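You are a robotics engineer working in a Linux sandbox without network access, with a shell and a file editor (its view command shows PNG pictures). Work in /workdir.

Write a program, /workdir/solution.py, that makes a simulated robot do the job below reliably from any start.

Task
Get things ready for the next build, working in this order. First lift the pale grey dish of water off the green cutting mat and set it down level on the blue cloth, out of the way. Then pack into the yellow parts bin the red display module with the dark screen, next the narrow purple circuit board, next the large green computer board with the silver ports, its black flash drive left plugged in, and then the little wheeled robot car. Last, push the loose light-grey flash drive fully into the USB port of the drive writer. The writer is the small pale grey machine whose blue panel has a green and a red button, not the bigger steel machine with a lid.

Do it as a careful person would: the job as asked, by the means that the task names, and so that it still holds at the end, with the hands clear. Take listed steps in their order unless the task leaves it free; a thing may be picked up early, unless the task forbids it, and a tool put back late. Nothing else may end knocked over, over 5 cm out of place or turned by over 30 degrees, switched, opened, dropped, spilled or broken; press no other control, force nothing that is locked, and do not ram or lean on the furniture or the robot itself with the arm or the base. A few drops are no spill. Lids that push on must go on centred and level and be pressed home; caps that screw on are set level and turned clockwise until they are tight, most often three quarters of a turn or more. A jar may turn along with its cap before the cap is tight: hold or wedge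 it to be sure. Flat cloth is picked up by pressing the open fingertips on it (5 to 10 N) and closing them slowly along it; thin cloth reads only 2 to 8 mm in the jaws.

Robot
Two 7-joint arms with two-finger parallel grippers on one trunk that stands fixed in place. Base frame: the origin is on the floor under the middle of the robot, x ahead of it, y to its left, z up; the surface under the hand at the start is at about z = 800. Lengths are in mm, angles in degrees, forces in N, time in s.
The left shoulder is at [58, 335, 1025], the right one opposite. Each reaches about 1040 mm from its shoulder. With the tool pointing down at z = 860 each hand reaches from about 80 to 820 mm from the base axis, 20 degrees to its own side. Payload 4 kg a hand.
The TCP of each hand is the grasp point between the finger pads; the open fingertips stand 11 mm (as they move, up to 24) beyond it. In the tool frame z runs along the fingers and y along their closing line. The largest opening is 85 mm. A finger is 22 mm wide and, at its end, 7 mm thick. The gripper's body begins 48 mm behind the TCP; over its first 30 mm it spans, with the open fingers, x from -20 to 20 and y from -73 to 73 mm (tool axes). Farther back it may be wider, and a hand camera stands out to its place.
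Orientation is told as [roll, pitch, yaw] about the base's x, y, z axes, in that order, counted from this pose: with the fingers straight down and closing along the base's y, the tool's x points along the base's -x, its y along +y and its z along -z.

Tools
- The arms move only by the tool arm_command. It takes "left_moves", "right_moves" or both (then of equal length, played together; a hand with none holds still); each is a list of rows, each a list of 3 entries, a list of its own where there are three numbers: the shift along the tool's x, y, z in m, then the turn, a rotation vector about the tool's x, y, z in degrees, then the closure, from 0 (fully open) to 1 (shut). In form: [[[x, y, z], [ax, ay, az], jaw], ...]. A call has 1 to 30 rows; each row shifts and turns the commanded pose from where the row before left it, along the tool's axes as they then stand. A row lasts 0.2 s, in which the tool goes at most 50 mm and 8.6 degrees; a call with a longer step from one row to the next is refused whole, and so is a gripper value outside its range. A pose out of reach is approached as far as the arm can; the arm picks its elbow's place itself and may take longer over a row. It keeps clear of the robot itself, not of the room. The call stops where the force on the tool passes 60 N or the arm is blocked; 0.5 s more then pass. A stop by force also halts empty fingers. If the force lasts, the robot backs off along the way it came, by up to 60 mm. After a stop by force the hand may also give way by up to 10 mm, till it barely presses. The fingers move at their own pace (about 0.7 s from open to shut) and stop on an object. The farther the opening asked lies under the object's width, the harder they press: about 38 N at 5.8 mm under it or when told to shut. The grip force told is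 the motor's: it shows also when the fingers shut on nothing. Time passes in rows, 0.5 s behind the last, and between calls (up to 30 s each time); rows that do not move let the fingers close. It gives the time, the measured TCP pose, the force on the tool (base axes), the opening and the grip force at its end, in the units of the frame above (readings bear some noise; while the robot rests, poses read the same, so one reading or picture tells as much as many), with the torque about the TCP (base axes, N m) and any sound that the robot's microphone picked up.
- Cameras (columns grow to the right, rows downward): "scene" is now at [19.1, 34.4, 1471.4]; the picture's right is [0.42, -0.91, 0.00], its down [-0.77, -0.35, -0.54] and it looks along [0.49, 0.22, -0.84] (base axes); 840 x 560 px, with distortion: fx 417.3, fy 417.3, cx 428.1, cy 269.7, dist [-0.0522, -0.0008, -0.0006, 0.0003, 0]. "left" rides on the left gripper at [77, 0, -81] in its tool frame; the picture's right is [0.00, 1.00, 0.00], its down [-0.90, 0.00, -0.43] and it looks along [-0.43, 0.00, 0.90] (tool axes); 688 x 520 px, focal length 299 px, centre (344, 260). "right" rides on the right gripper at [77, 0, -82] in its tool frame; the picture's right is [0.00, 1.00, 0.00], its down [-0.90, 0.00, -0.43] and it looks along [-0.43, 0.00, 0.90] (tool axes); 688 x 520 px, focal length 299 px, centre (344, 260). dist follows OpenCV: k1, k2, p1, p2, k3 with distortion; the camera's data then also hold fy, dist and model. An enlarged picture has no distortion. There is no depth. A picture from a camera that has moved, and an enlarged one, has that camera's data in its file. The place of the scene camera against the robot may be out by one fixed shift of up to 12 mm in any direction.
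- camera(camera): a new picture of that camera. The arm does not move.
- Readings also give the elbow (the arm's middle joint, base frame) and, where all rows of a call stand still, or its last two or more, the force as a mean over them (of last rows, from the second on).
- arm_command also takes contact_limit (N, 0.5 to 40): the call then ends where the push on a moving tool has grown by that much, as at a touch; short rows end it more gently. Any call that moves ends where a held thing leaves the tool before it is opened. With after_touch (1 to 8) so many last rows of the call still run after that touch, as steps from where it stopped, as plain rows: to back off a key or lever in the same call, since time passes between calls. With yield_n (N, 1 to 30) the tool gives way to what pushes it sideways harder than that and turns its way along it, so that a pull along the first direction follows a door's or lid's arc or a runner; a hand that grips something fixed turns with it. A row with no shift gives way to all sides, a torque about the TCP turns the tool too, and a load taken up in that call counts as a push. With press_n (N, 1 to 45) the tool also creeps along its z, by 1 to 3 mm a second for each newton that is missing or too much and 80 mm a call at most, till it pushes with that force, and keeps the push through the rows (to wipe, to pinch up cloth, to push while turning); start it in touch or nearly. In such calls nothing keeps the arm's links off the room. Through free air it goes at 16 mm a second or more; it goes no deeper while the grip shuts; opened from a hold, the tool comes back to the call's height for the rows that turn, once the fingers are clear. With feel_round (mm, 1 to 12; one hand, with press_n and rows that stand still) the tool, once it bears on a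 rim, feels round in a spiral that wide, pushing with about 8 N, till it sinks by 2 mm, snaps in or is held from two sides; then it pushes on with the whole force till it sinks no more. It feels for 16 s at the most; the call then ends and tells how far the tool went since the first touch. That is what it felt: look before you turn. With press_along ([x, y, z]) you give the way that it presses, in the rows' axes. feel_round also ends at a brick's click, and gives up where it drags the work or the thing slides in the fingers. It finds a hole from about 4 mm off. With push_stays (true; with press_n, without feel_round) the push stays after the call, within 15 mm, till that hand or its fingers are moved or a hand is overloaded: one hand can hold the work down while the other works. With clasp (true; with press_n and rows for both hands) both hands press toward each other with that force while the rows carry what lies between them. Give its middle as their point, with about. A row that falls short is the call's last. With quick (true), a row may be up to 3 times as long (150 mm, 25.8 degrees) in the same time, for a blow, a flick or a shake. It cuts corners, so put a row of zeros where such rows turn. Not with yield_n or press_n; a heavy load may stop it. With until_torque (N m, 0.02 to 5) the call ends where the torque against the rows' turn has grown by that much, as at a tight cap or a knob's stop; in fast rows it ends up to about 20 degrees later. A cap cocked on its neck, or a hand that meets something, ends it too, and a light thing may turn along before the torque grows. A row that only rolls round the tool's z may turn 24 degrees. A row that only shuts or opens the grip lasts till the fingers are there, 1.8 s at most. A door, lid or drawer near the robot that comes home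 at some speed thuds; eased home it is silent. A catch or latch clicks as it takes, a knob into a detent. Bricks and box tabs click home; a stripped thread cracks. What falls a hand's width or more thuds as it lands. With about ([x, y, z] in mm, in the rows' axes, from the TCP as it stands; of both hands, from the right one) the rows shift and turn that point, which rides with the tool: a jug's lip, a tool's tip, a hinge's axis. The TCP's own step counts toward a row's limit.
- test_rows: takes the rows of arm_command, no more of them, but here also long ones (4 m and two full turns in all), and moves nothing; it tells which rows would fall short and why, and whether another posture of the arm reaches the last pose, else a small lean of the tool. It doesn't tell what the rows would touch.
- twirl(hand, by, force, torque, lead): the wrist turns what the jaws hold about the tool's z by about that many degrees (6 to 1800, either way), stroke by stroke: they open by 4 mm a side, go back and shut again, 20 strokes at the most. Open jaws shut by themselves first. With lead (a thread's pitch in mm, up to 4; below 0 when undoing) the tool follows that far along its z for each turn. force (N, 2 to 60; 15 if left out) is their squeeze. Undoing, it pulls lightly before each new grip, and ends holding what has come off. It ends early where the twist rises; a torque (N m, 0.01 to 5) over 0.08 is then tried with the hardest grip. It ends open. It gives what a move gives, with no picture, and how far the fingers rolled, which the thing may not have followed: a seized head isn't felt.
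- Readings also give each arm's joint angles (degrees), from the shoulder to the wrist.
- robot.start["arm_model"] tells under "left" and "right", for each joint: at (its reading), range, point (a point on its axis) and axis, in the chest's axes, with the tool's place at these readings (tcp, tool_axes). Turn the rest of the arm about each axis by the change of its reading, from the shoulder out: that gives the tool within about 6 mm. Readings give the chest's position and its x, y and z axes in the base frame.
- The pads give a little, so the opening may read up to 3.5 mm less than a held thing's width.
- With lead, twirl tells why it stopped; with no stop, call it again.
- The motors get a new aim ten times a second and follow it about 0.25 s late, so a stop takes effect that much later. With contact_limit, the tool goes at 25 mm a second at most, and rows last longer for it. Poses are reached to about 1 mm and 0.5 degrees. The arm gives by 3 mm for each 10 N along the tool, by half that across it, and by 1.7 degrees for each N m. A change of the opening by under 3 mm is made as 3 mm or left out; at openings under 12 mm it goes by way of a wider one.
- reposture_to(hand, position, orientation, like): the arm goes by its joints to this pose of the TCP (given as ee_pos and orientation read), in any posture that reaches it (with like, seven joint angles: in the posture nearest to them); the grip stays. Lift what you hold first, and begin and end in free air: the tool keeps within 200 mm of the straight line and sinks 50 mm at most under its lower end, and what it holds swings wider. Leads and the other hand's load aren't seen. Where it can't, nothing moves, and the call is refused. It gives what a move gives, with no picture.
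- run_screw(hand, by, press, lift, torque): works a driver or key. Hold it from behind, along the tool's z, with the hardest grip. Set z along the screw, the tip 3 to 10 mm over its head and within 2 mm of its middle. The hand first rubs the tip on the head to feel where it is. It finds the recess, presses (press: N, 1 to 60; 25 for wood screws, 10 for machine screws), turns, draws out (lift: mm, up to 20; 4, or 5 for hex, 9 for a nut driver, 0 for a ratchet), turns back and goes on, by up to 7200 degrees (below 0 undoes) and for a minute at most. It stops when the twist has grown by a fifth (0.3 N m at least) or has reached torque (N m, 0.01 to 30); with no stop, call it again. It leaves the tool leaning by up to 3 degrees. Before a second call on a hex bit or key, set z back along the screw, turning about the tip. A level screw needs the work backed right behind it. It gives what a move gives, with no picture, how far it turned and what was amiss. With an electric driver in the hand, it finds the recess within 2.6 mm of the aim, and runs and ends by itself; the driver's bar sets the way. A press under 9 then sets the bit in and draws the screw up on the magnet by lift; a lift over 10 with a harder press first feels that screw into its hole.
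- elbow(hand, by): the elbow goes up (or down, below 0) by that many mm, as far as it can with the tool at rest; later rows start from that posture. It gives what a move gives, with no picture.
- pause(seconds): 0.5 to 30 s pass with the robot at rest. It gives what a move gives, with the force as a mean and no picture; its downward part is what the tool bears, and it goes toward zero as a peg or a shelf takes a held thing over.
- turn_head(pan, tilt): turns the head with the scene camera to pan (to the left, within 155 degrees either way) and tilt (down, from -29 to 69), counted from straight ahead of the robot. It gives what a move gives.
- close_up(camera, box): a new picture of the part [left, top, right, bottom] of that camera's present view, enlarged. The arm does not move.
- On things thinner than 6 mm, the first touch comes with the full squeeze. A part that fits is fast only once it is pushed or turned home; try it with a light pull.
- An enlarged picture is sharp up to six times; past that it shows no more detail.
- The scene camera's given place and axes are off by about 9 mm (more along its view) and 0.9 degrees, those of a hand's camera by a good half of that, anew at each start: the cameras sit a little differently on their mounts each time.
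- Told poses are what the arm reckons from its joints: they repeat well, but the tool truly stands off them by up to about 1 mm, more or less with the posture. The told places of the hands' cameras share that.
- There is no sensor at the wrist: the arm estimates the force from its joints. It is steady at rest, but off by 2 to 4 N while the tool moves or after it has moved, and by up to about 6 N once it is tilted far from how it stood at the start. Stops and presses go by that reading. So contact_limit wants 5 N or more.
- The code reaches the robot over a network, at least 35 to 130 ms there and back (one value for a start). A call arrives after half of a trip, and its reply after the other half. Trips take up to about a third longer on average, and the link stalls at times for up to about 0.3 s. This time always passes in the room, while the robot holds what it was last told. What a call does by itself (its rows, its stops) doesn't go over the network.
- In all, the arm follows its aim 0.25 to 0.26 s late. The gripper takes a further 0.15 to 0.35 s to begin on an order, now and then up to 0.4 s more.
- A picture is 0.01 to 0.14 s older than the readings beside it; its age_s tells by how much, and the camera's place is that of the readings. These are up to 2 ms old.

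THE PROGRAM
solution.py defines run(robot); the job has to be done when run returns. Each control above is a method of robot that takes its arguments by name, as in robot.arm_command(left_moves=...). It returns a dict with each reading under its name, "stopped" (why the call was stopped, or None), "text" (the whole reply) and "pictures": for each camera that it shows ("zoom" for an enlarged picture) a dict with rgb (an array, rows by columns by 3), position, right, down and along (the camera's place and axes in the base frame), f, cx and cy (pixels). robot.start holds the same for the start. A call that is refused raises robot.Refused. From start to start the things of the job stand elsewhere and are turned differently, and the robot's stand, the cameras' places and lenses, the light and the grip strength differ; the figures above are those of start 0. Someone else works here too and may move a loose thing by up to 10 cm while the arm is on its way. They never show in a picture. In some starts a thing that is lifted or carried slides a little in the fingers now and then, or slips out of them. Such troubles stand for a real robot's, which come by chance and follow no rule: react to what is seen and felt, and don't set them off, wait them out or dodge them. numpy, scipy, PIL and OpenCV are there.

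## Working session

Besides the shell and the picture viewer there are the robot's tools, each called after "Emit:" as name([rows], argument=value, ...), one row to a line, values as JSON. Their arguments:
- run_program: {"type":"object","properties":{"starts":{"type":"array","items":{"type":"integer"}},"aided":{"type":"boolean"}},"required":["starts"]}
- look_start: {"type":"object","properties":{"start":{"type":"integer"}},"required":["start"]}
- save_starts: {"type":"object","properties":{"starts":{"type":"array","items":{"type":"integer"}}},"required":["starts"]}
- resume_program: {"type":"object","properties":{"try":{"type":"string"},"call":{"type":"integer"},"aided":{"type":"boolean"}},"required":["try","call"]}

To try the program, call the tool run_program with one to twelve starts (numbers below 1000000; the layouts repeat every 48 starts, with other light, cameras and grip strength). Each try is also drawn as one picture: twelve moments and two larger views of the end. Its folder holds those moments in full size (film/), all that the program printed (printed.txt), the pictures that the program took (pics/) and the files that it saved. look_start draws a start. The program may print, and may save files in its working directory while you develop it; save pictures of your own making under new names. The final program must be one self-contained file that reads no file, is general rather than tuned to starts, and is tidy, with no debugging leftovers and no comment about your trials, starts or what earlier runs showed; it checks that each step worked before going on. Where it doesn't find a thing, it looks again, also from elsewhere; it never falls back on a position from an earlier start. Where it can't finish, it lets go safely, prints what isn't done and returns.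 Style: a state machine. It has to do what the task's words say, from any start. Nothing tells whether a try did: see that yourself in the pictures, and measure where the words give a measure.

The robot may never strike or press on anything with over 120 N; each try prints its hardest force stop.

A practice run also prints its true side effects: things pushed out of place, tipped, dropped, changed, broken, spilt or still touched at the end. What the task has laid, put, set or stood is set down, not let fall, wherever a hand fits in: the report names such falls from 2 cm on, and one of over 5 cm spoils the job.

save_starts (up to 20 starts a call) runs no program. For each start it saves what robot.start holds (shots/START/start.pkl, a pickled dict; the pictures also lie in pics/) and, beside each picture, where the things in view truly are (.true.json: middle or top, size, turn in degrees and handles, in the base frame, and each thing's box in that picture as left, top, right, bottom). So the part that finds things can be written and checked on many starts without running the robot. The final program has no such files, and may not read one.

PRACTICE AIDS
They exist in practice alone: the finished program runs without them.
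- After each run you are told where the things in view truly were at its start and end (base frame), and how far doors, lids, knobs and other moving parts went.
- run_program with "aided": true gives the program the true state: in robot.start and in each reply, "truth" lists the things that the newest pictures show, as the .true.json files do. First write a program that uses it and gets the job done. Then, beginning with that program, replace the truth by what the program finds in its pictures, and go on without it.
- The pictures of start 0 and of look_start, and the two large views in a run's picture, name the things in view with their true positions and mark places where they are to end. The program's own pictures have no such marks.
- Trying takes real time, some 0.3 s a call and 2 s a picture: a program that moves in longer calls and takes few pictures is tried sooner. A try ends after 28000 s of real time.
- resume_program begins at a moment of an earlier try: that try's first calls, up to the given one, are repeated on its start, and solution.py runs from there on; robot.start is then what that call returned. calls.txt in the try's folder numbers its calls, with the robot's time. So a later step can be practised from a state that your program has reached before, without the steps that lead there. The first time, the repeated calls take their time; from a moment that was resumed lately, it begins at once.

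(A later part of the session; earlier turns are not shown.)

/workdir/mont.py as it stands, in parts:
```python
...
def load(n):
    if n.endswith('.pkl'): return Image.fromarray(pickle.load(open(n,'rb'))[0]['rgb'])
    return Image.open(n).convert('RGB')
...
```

```bash
cd /workdir && cat mockrun.py mock.py dv.py dd.py lg; ls runs; nproc
```

```text
"""whole job on the kinematic stand-in, with sight replaced by the truth"""
exec(open('/workdir/plan48.py').read().split("if __name__")[0])
def log(*a,**k): pass
_d6=d6
def play(s,verbose=False,move=None):
    j=Job(mock.make(globals(),s)); T=truths(f'start{s}'); th=j.things; off=T['disp'][:2,3]-[686,43]; R=j.link.robot
    if 'bin' not in T: T['bin']=upright(*(BINS.get(s,(290,-280,30))[:2]),800,BINS.get(s,(0,0,30))[2])
    W={getattr(th,a).name:T[b] for a,b in dict(dish='dish',display='disp',purple='mcu',green='sbc',car='car',bin='bin',writer='writer',drive='drive').items()}
    W[th.mat.name]=upright(*(off+[674,50]),800,0); W[th.cloth.name]=upright(*(off+[374,350]),800,0)
    if move: move(W)
    S=j.scout; notes=[]
    def req(t,hint=None):
        if t.pose is None: t.pose=W[t.name]
        return True
    S.locate=req; S.refit=lambda *a,**k:True; S.check_goal=lambda g:None; S.search=lambda *a,**k:True
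    S.free_places=lambda t:[upright(*apply(th.mat.pose,(-120,y,0))[:2],800,0) for y in (0,70)]
    def survey():
        for h in j.hands: h.pilot.park()
        req(th.mat); req(th.bin); fr=apply(th.mat.pose,(-74,0,5))
        for h in j.hands: h.tour(fr); h.pilot.park()
        return j.take_stock
    j.survey=survey
    for h in j.hands:
        h.inspect=lambda holder:None
        def close_on(thing,hold,h=h): h.arm.set_width(hold.width); h.take_hold(thing,hold); return True
        h.close_on=close_on
        def creep(target,slow=12,limit=6,h=h):
            if j.hand is h and h.held and h.held is not th.drive or (h.held is None and j.thing is th.drive and not j.planner.other(h).held): target=shifted(target,8*UP)
            h.arm.line(target,step=5,step_deg=1); j.link.sounds.append('snap')
            if distance(h.arm.pose,target)>4: notes.append(f'short {distance(h.arm.pose,target):.0f} {j.thing.name}')
            return distance(h.arm.pose,target)
        h.creep=creep
        def unwind(f=h.pilot.unwind,h=h): notes.append('unwind %s %s'%(h.arm.side[0],j.state)); f()
        h.pilot.unwind=unwind
    Shape.fit=lambda self,views,place,**k:place
    Shape.find=lambda self,view,frame,*a,**k:(frame,0.5)
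    state=j.survey; t=time.time(); seq=[]
    while state:
        j.state=state.__name__+':'+(j.thing.name[:5] if j.errands else ''); seq.append(state.__name__)
        if verbose: print(j.state,*[h.arm.joints.round() for h in j.hands])
        try: state=state()
        except Trouble as e: notes.append(f'!!{j.state} {e}'); break
        if len(seq)>60: notes.append('LOOP'); break
    print(s,'rows',R.rows,'rep',R.rep,'ho',seq.count('hand_over'),'relay',seq.count('relay'),'%.0fs'%(time.time()-t),notes,flush=True)
    return j
if __name__=='__main__':
    for s in map(int,sys.argv[1:]) if sys.argv[1:] else range(48): play(s)
"""kinematic stand-in for the robot, to catch slips of the pen and to test planning"""
import pickle,json,numpy as np
def make(ns,s):
    Chain,pose,turn,Rotation,FD=ns['Chain'],ns['pose'],ns['turn'],ns['Rotation'],ns['FINGERS_DOWN']
    st=pickle.load(open(f'/workdir/shots/{s}/start.pkl','rb')); T={}
    for c in ['scene','left','right']:
        for t in json.load(open(f'/workdir/shots/{s}/pics/000_{c}.true.json'))['things']: T[t['name']]=t
    st['truth']=list(T.values())
    class R:
        class Refused(Exception): pass
        start=st
        def __init__(m):
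            ch=pose(st['chest position'],np.array(st['chest axes']).T)
            m.c={h:Chain(st['arm_model'][h],ch) for h in ('left','right')}; m.q={h:np.array(st[h+'_joint angles']) for h in m.c}; m.w={h:85. for h in m.c}; m.rep=0; m.rows=0
        def out(m,pics={}):
            d=dict(stopped=None,text='',pictures=pics)
            for h in m.c:
                t,p,_=m.c[h].forward(m.q[h]); d[h+'_ee_pos']=t[:3,3]; d[h+'_orientation']=Rotation.from_matrix(t[:3,:3]@FD).as_euler('xyz',degrees=True)
                d[h+'_joint angles']=m.q[h]; d[h+'_gripper_width']=m.w[h]; d[h+'_contact_force']=np.zeros(3); d[h+'_elbow']=p[3]
            return d
        def arm_command(m,left_moves=None,right_moves=None,**k):
            for h,rows in (('left',left_moves),('right',right_moves)):
                if not rows: continue
                assert len(rows)<=30; t=m.c[h].forward(m.q[h])[0]
                for a,b,j in rows:
                    assert np.linalg.norm(a)<=.05 and np.linalg.norm(b)<=8.6,(a,b)
                    t=t@pose(np.array(a)*1000,turn(b)); m.q[h]=np.clip(m.c[h].track(m.q[h],t,3),*m.c[h].limits.T); m.w[h]=85*(1-j); m.rows+=1
            return m.out()
        def reposture_to(m,hand,position,orientation,like): m.q[hand]=np.array(like); m.rep+=1; return m.out()
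        def camera(m,camera): return m.out({camera:st['pictures'][camera]})
        def close_up(m,camera,box): return m.out({'zoom':st['pictures'][camera]})
        def turn_head(m,**k): return m.out()
        def pause(m,**k): return m.out()
        def test_rows(m,**k): return m.out()
    return R()
import pickle,sys,time
for f in ['a_base','b_arm','c_space','d_sight','e_shapes','f_things']: exec(open(f'/workdir/src/{f}.py').read())
from dev import save
np.set_printoptions(suppress=True,precision=2,linewidth=170)
def V(n):
    v=View.__new__(View); v.screens=[]; v.__dict__.update(pickle.load(open(n,'rb'))); return v
def grid(im,half,s,g=10,lab=20,gain=1):
    hx,hy=np.broadcast_to(half,2); im=(255*(im/255.)**(1/gain)).astype(np.uint8); ov=im.copy()
    for a in range(-int(hx//g)*g,int(hx)+1,g): k=int(round((a+hx)*s)); cv2.line(ov,(k,0),(k,im.shape[0]),(255,255,0) if a else (255,0,0),1)
    for a in range(-int(hy//g)*g,int(hy)+1,g): k=int(round((a+hy)*s)); cv2.line(ov,(0,k),(im.shape[1],k),(255,255,0) if a else (255,0,0),1)
    im=cv2.addWeighted(im,.75,ov,.25,0)
    for a in range(-int(hx//lab)*lab,int(hx)+1,lab): cv2.putText(im,str(a),(int((a+hx)*s)-8,10),0,.35,(0,255,255),1)
    for a in range(-int(hy//lab)*lab,int(hy)+1,lab): cv2.putText(im,str(a),(0,int((a+hy)*s)+4),0,.35,(0,255,255),1)
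    return im
def d6(T): return np.r_[T[:3,3],turn_between(np.eye(4),T)]
import glob
def cals(d,c=(500,0)):
    out={}
    for h in ('left','right'):
        vs=[V(n) for n in sorted(glob.glob(f'{d}/cal_{h}_*.pkl'))]
        out[h]=calibrate(vs,upright(*c,805,0))[0]
    return out
def VC(n,c):
    v=V(n); v.pose=v.told@c; return v
def sweep(vs,fr,xy,half,zs):
    best=[]
    for z in zs:
        f=[cv2.cvtColor(v.flatten(fr@pose((*xy,z)),half,4)[0],cv2.COLOR_RGB2GRAY).astype(float) for v in vs]
        f=[a-cv2.GaussianBlur(a,(0,0),5) for a in f]
        best.append(np.mean([np.corrcoef(a.ravel(),b.ravel())[0,1] for a,b in itertools.combinations(f,2)]))
    k=np.argmax(best); return round(float(zs[k]),1),round(float(best[k]),2)

import json
def overlay(v,sh,pl,crop=True,size=520):
    seen=sh.shown(sh.points,v,pl); px=v.project(apply(pl,sh.points)); im=v.rgb
    lo=np.maximum(px.min(0)-15,0).astype(int) if crop else np.zeros(2,int); hi=np.minimum(px.max(0)+15,im.shape[1::-1]).astype(int) if crop else np.array(im.shape[1::-1])
    if (hi-lo).min()<5: return np.zeros((50,50,3),np.uint8)
    k=size/(hi-lo).max(); im=cv2.resize(im[lo[1]:hi[1],lo[0]:hi[0]],None,fx=k,fy=k,interpolation=cv2.INTER_CUBIC)
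    im=(255*(im/255.)**.75).astype(np.uint8)
    for p in ((px[seen]-lo+.5)*k-.5): cv2.circle(im,(int(p[0]*8),int(p[1]*8)),9,(255,0,255),-1,cv2.LINE_AA,3)
    return im
SH=dict(dish=(DISH,'water dish',803,0),disp=(DISPLAY,'display module',807,0),mcu=(PURPLE_BOARD,'microcontroller board',807,0),sbc=(GREEN_BOARD,'single-board computer',807,-90),
 car=(CAR,'robot car',803,0),drive=(DRIVE,None,800,0),writer=(WRITER,'flash drive writer',800,0),bin=(BIN,'parts bin',800,0))
def truths(d):
    s=int(d.rstrip('/').split('start')[-1])%48; T={}
    for c in ['scene','left','right']:
        for t in json.load(open(f'/workdir/shots/{s}/pics/000_{c}.true.json'))['things']: T[t['name']]=t
    off=np.array(T['screen cloth']['centre'])-[377,348,801]; out={}
    for k,(sh,n,z,dy) in SH.items():
        if n is None: out[k]=upright(750+off[0],-229+off[1],z,20)
        elif n in T: out[k]=upright(*T[n]['centre'][:2],z,T[n]['yaw']+dy)
    return out

def F(run,k):
    """logged find number k of a run -> (shape, view, frame, half, turns, kwargs, pose, rating)"""
    name,d,frame,half,turns,kw,pl,r=pickle.load(open(f'/workdir/runs/{run}/f{k:03d}.pkl','rb'))
    v=View.__new__(View); d=dict(d); v.rgb=cv2.imdecode(d.pop('jpg'),1); v.screens=[]
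    for b in d.pop('scr'):
        B=Block.__new__(Block); B.__dict__.update(b); v.screens.append(B)
    v.__dict__.update(d)
    return globals()[name],v,frame,half,turns,kw,pl,r
def tile(ims,cols=3,size=(440,340)):
    out=np.zeros((size[1]*((len(ims)+cols-1)//cols),size[0]*cols,3),np.uint8)
    for i,im in enumerate(ims):
        k=min(size[0]/im.shape[1],size[1]/im.shape[0]); im=cv2.resize(im,None,fx=k,fy=k,interpolation=cv2.INTER_AREA)[:size[1],:size[0]]
        out[i//cols*size[1]:][:im.shape[0],i%cols*size[0]:][:,:im.shape[1]]=im
    return out
def show(run,ks,crop=False,cols=3,size=(440,340),name='f'):
    ims=[]
    for k in ks:
        sh,v,_,_,_,_,pl,r=F(run,k); im=np.ascontiguousarray(overlay(v,sh,pl,crop,max(size)))
        cv2.putText(im,f'{k} {r:.2f}',(4,16),0,.55,(0,255,255),2); ims.append(im)
    save(name,[tile(ims,cols,size)],1)
def pics(run,names,cols=3,size=(440,340),gain=.7):
    d=glob.glob(f"/workdir/runs/{run}*")[0]; ims=[]
    for n in names:
        im=np.ascontiguousarray((255*(V(f'{d}/{n}.pkl').rgb/255.)**gain).astype(np.uint8)); cv2.putText(im,n,(4,26),0,.9,(0,255,255),2); ims.append(im)
    save('f',[tile(ims,cols,size)],1)
from dv import *
def crop(run,k,size=440,gain=.7,sh=None,pl=None,pad=25,dots=None):
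    s,v,fr,half,turns,kw,p,r=F(run,k); p=p if pl is None else pl
    px=v.project(apply(p,s.points)); c=(px.min(0)+px.max(0))/2; h=(px.max(0)-px.min(0)).max()/2+pad
    K=size/(2*h); M=np.array([[K,0,size/2-K*c[0]],[0,K,size/2-K*c[1]]])
    im=cv2.warpAffine((255*(v.rgb/255.)**gain).astype(np.uint8),M,(size,size),flags=cv2.INTER_CUBIC)
    if dots is not None:
        for q in v.project(dots)@M[:,:2].T+M[:,2]: cv2.circle(im,(int(q[0]*8),int(q[1]*8)),8,(255,0,255),-1,cv2.LINE_AA,3)
    cv2.putText(im,f'{run[4:]} {k}',(4,16),0,.5,(0,255,255),1); return im
EDGE=pose((0,3.5,8.5),turn((90,0,0)))
def good(sh,v,p,size=390,gain=.7,txt=''):
    px=v.project(apply(p,sh.points)); c=(px.min(0)+px.max(0))/2; h=(px.max(0)-px.min(0)).max()*.6
    K=size/(2*h); M=np.array([[K,0,size/2-K*c[0]],[0,K,size/2-K*c[1]]])
    im=cv2.warpAffine((255*(v.rgb/255.)**gain).astype(np.uint8),M,(size,size),flags=cv2.INTER_CUBIC)
    pts,_,_,w,off=sh.edges_near(v,p,1.5*sh.grain); blur=np.hypot(0.5*sh.grain,0.7*distance(v.pose,p)/v.focal[0]); g=w*np.exp(-(off/blur)**2)
    for q,a in zip(v.project(apply(p,pts))@M[:,:2].T+M[:,2],g): cv2.circle(im,(int(q[0]*8),int(q[1]*8)),12,(int(255*(1-a)),int(255*a),0),-1,cv2.LINE_AA,3)
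    cv2.putText(im,f'{txt} e{g.mean():.2f} l{sh.likeness(v,p):.2f} r{sh.rating(v,p):.2f}',(4,16),0,.5,(0,255,255),1); return im
#!/bin/bash
# lg run 'from regex' [max lines] [skip]
awk -v a="$2" '$0~a{on=1} on{print}' runs/$1/log.txt | grep -v "stops so far" | sed -e "s/{'contact_limit': \([0-9.]*\)}/CL/; s/'press_along': \[[^]]*\]//; s/ call [0-9]* r / r /; s/ [0-9.]*s$//; s/  */ /g; s/STOP row \([0-9]*\) ([a-z]* hand): the force on the tool changed.*/TOUCH \1/; s/ real [0-9]*//; s/ arm / /" | if [ -z "$Q" ]; then sed 's/ Q [-0-9 ]*/ /'; else cat; fi | if [ -n "$R" ]; then sed 's/\.[0-9] / /g'; else cat; fi | cut -c1-${W:-130} | tail -n +$((${4:-0}+1)) | head -${3:-60}
004_start0
005_start0
006_start0
007_start0
007_start1
007_start11
008_start5
008_start9
009_start5
010_start0
010_start1
010_start19
010_start3
010_start34
010_start47
011_start0
012_start0
013_start0
013_start1
014_start0
014_start1
015_start1
016_start0
016_start1
017_start0
017_start1
017_start18
017_start35
017_start4
017_start6
2
```

```bash
cd /workdir && cat plan48.py; cat plan48.txt | head -60; ls shots/0 shots/0/pics 2>/dev/null; python - <<'E'
import json,glob
f=glob.glob('shots/0/**/*scene*.true.json',recursive=True)
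d=json.load(open(f[0]))
for t in (d if isinstance(d,list) else d.get('things',d)):
    print({k:v for k,v in t.items() if k!='box'})
E
```

```text
exec(open('/workdir/dv.py').read())
for f in ['g_hand','h_job']: exec(open(f'/workdir/src/{f}.py').read())
import mock
BINS={19:(317,-208,102)}
def job(s):
    j=Job(mock.make(globals(),s)); T=truths(f'start{s}'); th=j.things; off=T['disp'][:2,3]-[686,43]
    if 'bin' not in T: T['bin']=upright(*(BINS.get(s,(290,-280,30))[:2]),800,BINS.get(s,(0,0,30))[2])
    for h in j.hands: h.pilot.park()
    for a,b in dict(dish='dish',display='disp',purple='mcu',green='sbc',car='car',bin='bin',writer='writer',drive='drive').items(): getattr(th,a).pose=T[b]
    th.mat.pose=upright(*(off+[674,50]),800,0); th.cloth.pose=upright(*(off+[374,350]),800,0)
    return j
def gd(g):
    z=g.pose[:3,2]; return 'x%3.0f l%2.0f w%2.0f'%(apply(g.pose,(0,0,18))[0],np.degrees(np.arccos(z[0])),g.width)
if __name__=='__main__':
  cache={}
  for s in map(int,sys.argv[1:]) if sys.argv[1:] else range(48):
    j=job(s); P=j.planner; P.berths=cache; out='%2d'%s; t=time.time()
    while j.errands:
        th=j.thing; o=P.picks(th,th.pose)
        if not o: out+=' | NONE'
        else:
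            sc,h,g=o[0]; out+=' | %s%3.0f %2.0f %4.1f'%(h.arm.side[0],apply(g.pose,(0,0,fingertip(g.width)))[0],np.degrees(np.arcsin(g.pose[2,0])),sc)
            if th is j.things.drive:
                for _ in range(3):
                    b=P.best_spot(h,g,P.spots(th,g))
                    if b: out+=' seat %.1f room %.1f'%(b[0],b[1].room); break
                    n=P.onward_grip(h,g)
                    if not n: out+=' STUCK'; break
                    h,g=P.other(h),n[1]; out+=' >%s %s'%(h.arm.side[0],gd(g))
        j.errands.pop(0)
    print(out,'%.0fs'%(time.time()-t),flush=True)
 0 | l-42  0 17.0 | l 32 22 11.4 | l 10 22 17.0 | l 34 14 17.0 | l 12  8 16.5 | r 13 -10 15.5 >l x-15 l65 w17 seat 7.0 room 11.9 7s
<string>:152: UserWarning: Optimal rotation is not uniquely or poorly defined for the given sets of vectors.
 1 | l-42  0 17.0 | l 32 22 11.4 | l 10 22 17.0 | l 34 14 17.0 | l 12  8 16.5 | r 13 -10 15.5 >l x-15 l65 w 7 seat 7.0 room 8.9 6s
 2 | l-42  0 17.0 | l 32 22 11.4 | l 10 22 17.0 | l 34 14 17.0 | l 12  8 17.0 | r 13 -10 15.3 >l x-15 l45 w 7 seat 6.8 room 4.8 7s
 3 | l-42  0 17.0 | l 32 22 11.4 | l-10 22 17.0 | l 34 14 17.0 | l 12  0 17.0 | r 13  0 15.2 >l x-15 l45 w 7 seat 6.7 room 4.8 8s
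 4 | l-42  0 17.0 | l 32 22 11.4 | l 10 22 17.0 | l 34 14 17.0 | l 12  8 17.0 | r-11 -20 17.0 seat 7.0 room 6.7 7s
 5 | l-42  0 17.0 | r 32 22 11.4 | l 10 22 17.0 | l 34 14 17.0 | l 12  0 17.0 | r-11 -20 17.0 seat 7.0 room 6.7 7s
 6 | l-42  0 17.0 | l 32 22 11.4 | r-10 22 17.0 | r 34 14 17.0 | l 12  8 -90.0 | r 13  0 15.5 >l x-15 l65 w 7 seat 7.0 room 8.9 8s
 7 | l-42  0 17.0 | l 32 22 11.4 | r-10 22 17.0 | l 34 14 17.0 | l 12  8 17.0 | r 13  0 15.5 >l x-15 l65 w 7 seat 7.0 room 8.9 9s
 8 | l-42  0 17.0 | l 32 22 11.4 | l 10 22 17.0 | l 34 14 17.0 | l 12  8 16.3 | r 13 -10 15.5 >l x-15 l65 w 7 seat 7.0 room 8.9 7s
 9 | l-42  0 17.0 | l 32 22 11.4 | l-10 22 17.0 | l 34 14 17.0 | l 12  8 17.0 | r-11 -20 17.0 seat 7.0 room 6.7 5s
10 | l-42  0 17.0 | r 30 14 10.2 | r-10 22 17.0 | r 34 14 17.0 | l 12  8 16.5 | r 13  0 13.7 >l x-15 l45 w 7 seat 5.2 room 4.8 7s
11 | l-42  0 17.0 | l 32 22 11.4 | l 10 22 17.0 | l 34 14 17.0 | l 12  8 16.5 | r-11 -20 17.0 seat 7.0 room 6.7 5s
12 | l-42  0 17.0 | l 32 22 11.4 | l 10 22 17.0 | l 34 14 17.0 | l 12  8 16.5 | r 13 -10 15.5 >l x-15 l65 w 7 seat 7.0 room 8.9 7s
13 | l-42  0 17.0 | l 32 22 11.4 | l 10 22 17.0 | l 34 14 17.0 | l 12  8 16.9 | r-11 -20 17.0 seat 7.0 room 6.7 4s
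14 | l-42  0 17.0 | l 32 22 11.4 | l 10 22 17.0 | l 34 14 17.0 | l 12  8 15.8 | r-11  0 13.8 >l x 13 l90 w17 >r x-15 l45 w 7 seat 6.8 room 4.8 8s
15 | l-42  0 17.0 | l 32 22 11.4 | l 10 22 17.0 | l 34 14 17.0 | l 12  8 16.2 | r-11 -20 17.0 seat 7.0 room 6.7 4s
16 | l-42  0 17.0 | l 32 22 11.4 | l 10 22 17.0 | l 34 14 17.0 | l 12  0 17.0 | r-11 -20 17.0 seat 7.0 room 6.7 6s
17 | l-42  0 17.0 | r 30 14 10.8 | l-10 22 17.0 | r 34 14 17.0 | l 22  8 16.8 | r-11 -20 17.0 seat 7.0 room 6.7 7s
18 | l-42  0 17.0 | l 32 22 11.4 | l 10 22 17.0 | l 34 14 17.0 | l 12  8 16.6 | r 13 -10 -90.0 STUCK 6s
19 | l-42  0 17.0 | l 32 22 11.4 | l-10 22 17.0 | l 34 14 17.0 | l 12  8 17.0 | r 13 -10 14.7 >l x-15 l45 w17 seat 6.2 room 5.2 7s
20 | l-42  0 17.0 | l 32 22 11.4 | r-10 22 17.0 | l 34 14 17.0 | l 12  8 16.5 | r 13  0 15.3 >l x-15 l65 w 7 seat 6.8 room 8.9 9s
21 | l-42  0 17.0 | l 30 14 11.8 | l-10 22 17.0 | l 34 14 17.0 | l 12  8 17.0 | r-11 -20 17.0 seat 7.0 room 6.7 5s
22 | l-42  0 17.0 | l 32 22 11.4 | r-10 22 17.0 | l 34 14 17.0 | l 12  8 17.0 | r-11 -20 17.0 seat 7.0 room 6.7 6s
23 | l-42  0 17.0 | l 32 22 11.4 | r-10 22 17.0 | l 34 14 17.0 | l 12  8 17.0 | r 13  0 14.2 >l x-15 l45 w 7 seat 5.7 room 4.8 7s
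24 | l-42  0 17.0 | r 30 14 10.7 | l-10 22 17.0 | r 34 14 17.0 | l 22  8 16.8 | r-11 -20 17.0 seat 7.0 room 6.7 5s
25 | l-42  0 17.0 | l 32 22 11.4 | l 10 22 17.0 | l 34 14 17.0 | l 12  8 17.0 | r 13 -10 15.5 >l x-15 l65 w 7 seat 7.0 room 8.9 6s
26 | l-42  0 17.0 | r 30 14 10.7 | l-10 22 17.0 | r 34 14 17.0 | l 12  8 17.0 | r 13  0 15.5 >l x-15 l65 w 7 seat 7.0 room 8.9 8s
27 | l-42  0 17.0 | r 30 14 10.7 | l-10 22 17.0 | r 34 14 17.0 | l 22  8 16.8 | r-11 -20 17.0 seat 7.0 room 6.7 6s
28 | l-42  0 17.0 | l 30 14 11.8 | l 10 22 17.0 | l 34 14 17.0 | l 12  8 17.0 | r 13 -10 14.4 >l x-15 l72 w 7 seat 6.0 room 4.2 6s
29 | l-42  0 17.0 | l 32 22 10.6 | l 10 22 17.0 | r 34 14 17.0 | l 12  8 14.7 | r-11 -10 14.0 >l x 13 l90 w17 >r x-15 l65 w 7 seat 7.0 room 8.9 7s
30 | l-42  0 17.0 | l 32 22 11.4 | l 10 22 17.0 | l 34 14 17.0 | l 12  8 16.6 | r-11 -20 17.0 seat 7.0 room 6.7 4s
31 | l-42  0 17.0 | l 32 22 11.4 | r-10 22 17.0 | l 34 14 17.0 | l 12  8 17.0 | r 13  0 15.3 >l x-15 l45 w 7 seat 6.8 room 4.8 8s
32 | l-42  0 17.0 | l 32 22 11.4 | l 10 22 17.0 | l 34 14 17.0 | l 12  8 16.2 | r 13 -10 14.9 >l x-15 l65 w 7 seat 6.4 room 8.9 7s
33 | l-42  0 17.0 | l 30 14 11.8 | l 10 22 17.0 | l 34 14 17.0 | l 12  8 17.0 | r-11 -20 17.0 seat 7.0 room 6.7 5s
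34 | l-42  0 17.0 | l 32 22 10.2 | l 10 22 17.0 | r 34 14 17.0 | l 12  8 15.9 | r-11 -10 13.0 >l x 13 l90 w17 >r x-15 l45 w17 seat 6.0 room 5.2 7s
35 | l-42  0 17.0 | l 32 22 11.4 | l 10 22 17.0 | l 34 14 17.0 | l 12  8 16.6 | r 13 -10 -90.0 STUCK 6s
36 | l-42  0 17.0 | l 32 22 10.5 | l 10 22 17.0 | r 34 14 17.0 | l 12  8 15.3 | r 13  0 15.5 >l x-15 l65 w 7 seat 7.0 room 8.9 8s
37 | l-42  0 17.0 | l 32 22 11.4 | l 10 22 17.0 | l 34 14 17.0 | l 12  8 17.0 | r-11  0 13.8 >l x 13 l90 w17 >r x-15 l45 w 7 seat 6.8 room 4.8 8s
38 | l-42  0 17.0 | l 32 22 11.4 | l 10 22 17.0 | l 34 14 17.0 | l 12  8 17.0 | r-11  0 13.8 >l x 13 l90 w17 >r x-15 l45 w 7 seat 6.8 room 4.8 7s
39 | l-42  0 17.0 | l 30 14 11.8 | l 10 22 17.0 | l 34 14 17.0 | l 12  8 17.0 | r-11  0 13.8 >l x 13 l90 w17 >r x-15 l45 w 7 seat 6.8 room 4.8 7s
40 | l-42  0 17.0 | r 32 22 11.4 | l 10 22 17.0 | r 34 14 17.0 | l 12  8 17.0 | r 13  0 15.3 >l x-15 l45 w 7 seat 6.8 room 4.8 7s
41 | l-42  0 17.0 | l 30 14 11.8 | l 10 22 17.0 | l 34 14 17.0 | l 12  8 17.0 | r-11 -20 17.0 seat 7.0 room 6.7 5s
42 | l-42  0 17.0 | l 32 22 11.4 | l 10 22 17.0 | l 34 14 17.0 | l 22  8 15.6 | r 13 -10 15.5 >l x-15 l65 w 7 seat 7.0 room 8.9 6s
43 | l-42  0 17.0 | l 32 22 11.4 | l-10 22 17.0 | l 34 14 17.0 | l 12  8 17.0 | r 13  0 15.3 >l x-15 l45 w 7 seat 6.8 room 4.8 7s
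44 | l-42  0 17.0 | l 32 22 11.4 | l 10 22 17.0 | l 34 14 17.0 | l 12  8 16.1 | r-11 -20 17.0 seat 7.0 room 6.7 4s
45 | l-42  0 17.0 | l 32 22 11.4 | l-10 22 17.0 | l 34 14 17.0 | l 22  8 17.0 | r 13  0 15.3 >l x-15 l45 w 7 seat 6.8 room 4.8 8s
46 | l-42  0 17.0 | l 32 22 11.4 | l-10 22 17.0 | l 34 14 17.0 | l 12  0 17.0 | r-11 -20 17.0 seat 7.0 room 6.7 5s
47 | l-42  0 17.0 | l 32 22 11.4 | l 10 22 17.0 | l 34 14 17.0 | l 12  8 17.0 | r-11 -20 17.0 seat 7.0 room 6.7 5s
shots/0:
pics
start.pkl

shots/0/pics:
000_left.json
000_left.png
000_left.true.json
000_right.json
000_right.png
000_right.true.json
000_scene.json
000_scene.png
000_scene.true.json
{'name': 'water dish', 'centre': [570.0, 195.0, 819.0], 'size': [86.0, 125.0, 32.0], 'yaw': 0.0, 'tilt': 0, 'foot_top_z': [803.0, 835.0]}
{'name': 'screen cloth', 'centre': [377.0, 348.0, 801.0], 'corners': [[487.0, 244.0, 801.0], [481.0, 461.0, 801.0], [261.0, 457.0, 801.0], [267.0, 239.0, 802.0]], 'top_z': 802.0, 'own_corners': [[261.0, 457.0, 801.0], [267.0, 239.0, 802.0], [487.0, 244.0, 801.0], [481.0, 461.0, 801.0]], 'lies_open': 1.0}
{'name': 'display module', 'centre': [686.0, 43.0, 809.0], 'size': [86.0, 50.0, 13.0], 'yaw': -78.0, 'tilt': 6, 'foot_top_z': [799.0, 820.0]}
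{'name': 'board bin', 'top': [381.0, -195.0, 804.0], 'size': [136.0, 221.0], 'yaw': -169.0}
{'name': 'microcontroller board', 'centre': [639.0, 48.0, 814.0], 'size': [65.0, 28.0, 15.0], 'yaw': -79.0, 'tilt': 0, 'foot_top_z': [807.0, 821.0]}
{'name': 'single-board computer', 'centre': [618.0, -14.0, 816.0], 'size': [58.0, 19.0, 90.0], 'yaw': 62.0, 'tilt': 90, 'foot_top_z': [807.0, 825.0]}
{'name': 'robot car', 'centre': [710.0, 175.0, 818.0], 'size': [132.0, 125.0, 31.0], 'yaw': -93.0, 'tilt': 0, 'foot_top_z': [803.0, 834.0]}
{'name': 'flash drive writer', 'centre': [962.0, 64.0, 839.0], 'size': [130.0, 148.0, 78.0], 'yaw': -107.0, 'tilt': 0, 'foot_top_z': [800.0, 878.0]}
{'name': 'parts bin', 'centre': [381.0, -195.0, 862.0], 'size': [150.0, 235.0, 125.0], 'yaw': -169.0, 'tilt': 0, 'foot_top_z': [800.0, 925.0], 'handles': [[359.0, -83.0, 865.0]]}
{'name': 'probe lead', 'centre': [522.0, -245.0, 815.0], 'corners': [[542.0, -191.0, 805.0], [513.0, -190.0, 802.0], [511.0, -324.0, 802.0], [522.0, -335.0, 806.0]], 'top_z': 855.0}
{'name': 'multimeter dial', 'centre': [577.0, -250.0, 839.0], 'handles': [[577.0, -250.0, 840.0]], 'moves': 'turns', 'axis': [0.0, 0.0, -1.0], 'pivot': [577.0, -250.0, 831.0], 'now': 0.0, 'shut_open': [0.0, 120.0]}
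{'name': 'multimeter', 'centre': [589.0, -250.0, 820.0], 'size': [78.0, 128.0, 40.0], 'yaw': -90.0, 'tilt': 0, 'foot_top_z': [800.0, 840.0]}
{'name': 'ultrasonic distance sensor', 'centre': [648.0, -81.0, 818.0], 'size': [22.0, 45.0, 29.0], 'yaw': -79.0, 'tilt': 0, 'foot_top_z': [803.0, 833.0]}
{'name': 'small lithium cell', 'centre': [635.0, -122.0, 805.0], 'size': [15.0, 30.0, 4.0], 'yaw': -86.0, 'tilt': 0, 'foot_top_z': [803.0, 807.0]}
{'name': 'servo motor', 'centre': [545.0, 335.0, 813.0], 'size': [32.0, 12.0, 26.0], 'yaw': -55.0, 'tilt': 0, 'foot_top_z': [800.0, 826.0]}
{'name': 'charger module', 'centre': [669.0, -109.0, 808.0], 'size': [26.0, 18.0, 10.0], 'yaw': -108.0, 'tilt': 0, 'foot_top_z': [803.0, 813.0]}
```

View /workdir/start0/pics/000_scene.png

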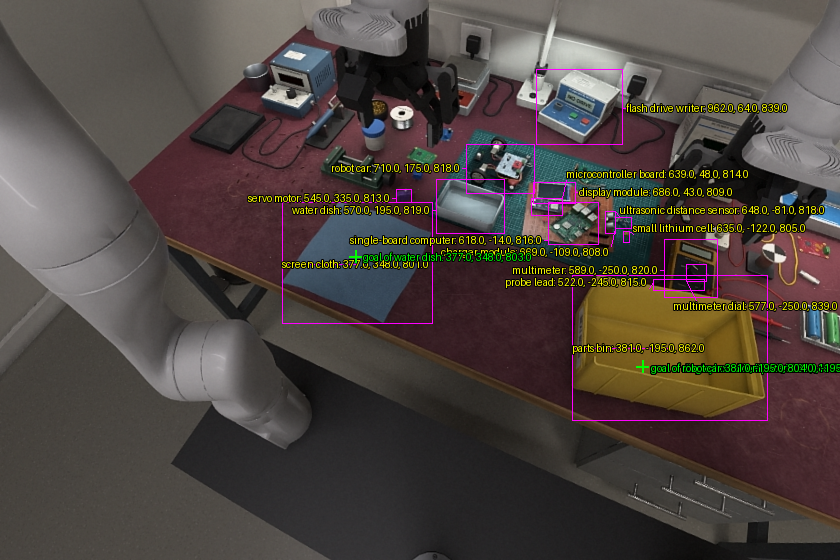

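```bash
cd /workdir && ls runs/017_start1 | grep -v '^f[0-9]' ; ls runs/017_start1/film; W=150 ./lg 017_start1 '== plan flash' 110
```

```text
calls.txt
film
film.png
log.txt
moves.pkl
pics
printed.txt
solution.py
00_0s.png
01_19s.png
02_50s.png
03_73s.png
04_100s.png
05_131s.png
06_168s.png
07_212s.png
08_270s.png
09_340s.png
10_430s.png
11_533s.png
== plan flash drive call 180
181 t430 l 21 P 272.3 539.8 1092.4 O -0.3 -0.2 179.8 F 0.2 -1.8 2.0 w 85.2 
== grasp flash drive call 181
182 t433 r 4 P 268.5 -539.6 1089.1 O -0.1 0.2 179.7 F 1.2 -2.9 0.9 w 32.8 
183 t438 r 22 P 757.0 -222.3 899.5 O 0.0 -9.8 20.1 F -0.2 0.6 1.0 w 32.8 
 find#59 DRIVE r 0.78 750.0 -229.9 802.0 -0.1 0.3 20.2 | rel -0.3 -3.9 -2.0 -0.0 0.3 0.2
185 t440 r 6 P 758.7 -228.1 867.7 O -0.1 -10.2 20.2 F -1.0 -0.7 0.6 w 32.8 
186 t444 r 20 CL P 758.3 -226.9 825.0 O 0.0 -10.2 20.1 F 1.7 -2.5 2.3 w 32.8 TOUCH 18
187 t446 r 4 P 758.1 -227.1 826.6 O 0.0 -10.2 20.1 F 1.6 -2.5 0.9 w 32.8 
188 t448 r 4 P 758.2 -227.2 826.6 O 0.0 -10.2 20.1 F 1.6 -2.4 0.6 w 16.8 
189 t451 r 13 P 758.4 -227.2 896.5 O 0.0 -10.2 20.1 F 0.7 -2.3 -0.6 w 16.8 
== dispatch flash drive call 189
 find#60 DRIVE r 0.73 751.0 -230.3 871.1 -0.5 -0.6 21.3 | rel 0.8 -0.4 0.5 -0.6 -0.3 1.2
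== hand_over flash drive call 190
191 t458 r 30 P 653.7 -158.0 958.6 O -39.0 10.9 143.0 F 0.9 -1.7 0.8 w 16.8 
192 t462 r 17 P 482.7 -19.9 983.0 O -17.7 56.5 -148.0 F -0.9 -0.9 -1.2 w 16.8 
 find#61 DRIVE r 0.61 501.4 0.1 981.8 73.0 43.2 -117.8 | rel -1.1 0.6 -0.5 -0.2 -0.1 0.1
194 t465 l 4 P 272.3 539.7 1092.4 O -0.3 -0.2 179.8 F 0.6 0.0 1.3 w 22.8 
195 t469 l 15 P 459.1 59.5 1043.5 O 35.6 49.8 170.3 F -1.2 -1.2 -2.2 w 22.8 
196 t471 l 7 P 483.4 29.4 1019.0 O 35.6 49.8 170.4 F -1.0 -0.6 -1.9 w 22.8 
197 t474 l 13 CL P 495.9 12.3 1007.0 O 36.3 49.9 171.0 F -1.5 -1.9 -0.8 w 22.8 
198 t476 l 4 P 496.0 12.5 1006.9 O 36.2 50.0 170.9 F -1.4 -1.0 -0.8 w 6.8 
199 t478 r 4 P 482.8 -20.1 982.0 O -17.7 56.5 -148.0 F -0.9 -0.4 -0.3 w 32.8 
200 t480 r 7 P 464.8 -43.9 1000.4 O -17.7 56.5 -148.0 F 0.8 1.1 0.0 w 32.8 
 find#62 DRIVE r 0.70 500.9 -0.5 981.6 73.3 43.1 -117.5 | rel 0.3 0.2 0.1 0.1 0.4 0.2
202 t483 r 8 P 438.9 -77.5 1027.1 O -17.7 56.5 -148.0 F 1.8 -1.4 -0.9 w 32.8 
203 t487 r 15 P 269.4 -539.8 1090.2 O -0.3 0.3 179.9 F 0.8 0.0 -0.4 w 32.8 
== dispatch flash drive call 203
== aim flash drive call 203
204 t493 l 26 P 810.0 -96.6 921.5 O 1.2 65.2 175.5 F 0.8 -0.4 0.4 w 6.8 
 find#63 WRITER r 0.72 929.4 -82.5 799.9 0.1 0.0 -5.9 | rel -3.8 -2.6 -0.2 0.1 0.0 -0.4
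 find#64 PORT r 0.80 891.2 -109.3 842.8 0.1 0.0 -5.8 | rel 0.3 -0.1 -0.1 0.0 0.0 0.1
== insert flash drive call 206
207 t496 l 8 P 875.2 -107.8 906.7 O 1.2 65.2 175.5 F 0.1 0.5 -1.2 w 6.8 
 find#65 WRITER r 0.77 929.8 -82.4 799.6 0.0 0.1 -5.9 | rel 0.1 0.2 -0.2 -0.0 0.0 -0.1
209 t499 l 5 P 875.6 -106.5 896.4 O 0.4 64.6 174.3 F 0.6 0.3 -0.2 w 6.8 
210 t502 l 13 CL P 875.2 -107.8 889.5 O 0.1 65.3 174.4 F 0.1 -0.2 0.4 w 6.8 TOUCH 12
211 t510 l 4 {'press_n': 12, , 'feel_round': 5} P 877.5 -106.2 878.7 O 4.2 66.2 176.9 F 0.2 0.3 1.3 w 6.8 STOP row 4 (left hand): it sank and bears ag
 > the left tool went since the first touch: [2.4, 1.7, -10.9]
212 t512 l 8 {'press_n': 16, } P 877.6 -106.3 877.8 O 4.3 67.1 177.0 F -8.0 4.6 15.4 w 6.8 
213 t514 l 8 {'press_n': 22, } P 876.9 -106.5 876.8 O 4.4 67.4 177.2 F -12.2 8.0 21.8 w 6.8 
 > heard: snap
214 t517 l 4 P 876.7 -106.5 876.9 O 4.1 67.6 176.9 F 0.5 -0.6 0.0 w 14.8 
215 t519 l 8 P 857.0 -104.3 898.6 O 3.7 66.3 176.5 F 0.7 -0.2 -1.3 w 14.8 
== confirm flash drive call 215
216 t522 l 9 P 811.4 -98.0 919.2 O 3.7 66.3 176.5 F 0.0 -0.9 -1.1 w 14.8 
217 t524 l 4 P 811.5 -98.0 919.0 O 3.7 66.3 176.4 F 0.0 -0.9 -1.1 w 84.8 
 find#66 WRITER r 0.68 930.1 -82.2 799.5 -0.0 -0.0 -6.0 | rel 0.3 0.4 -0.3 -0.0 -0.0 -0.2
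 find#67 PORT r 0.52 892.2 -109.0 842.0 -0.0 -0.0 -5.9 | rel 0.7 -0.3 -0.5 0.0 -0.0 0.2
== advance flash drive call 219
== finish call 219
220 t532 l 30 P 269.4 540.5 1089.6 O 0.3 -0.1 180.0 F 0.5 0.2 3.3 w 84.8 
221 t533 l 1 P 269.6 540.3 1089.5 O 0.2 -0.1 180.0 F 0.6 0.2 3.3 w 84.8 
```

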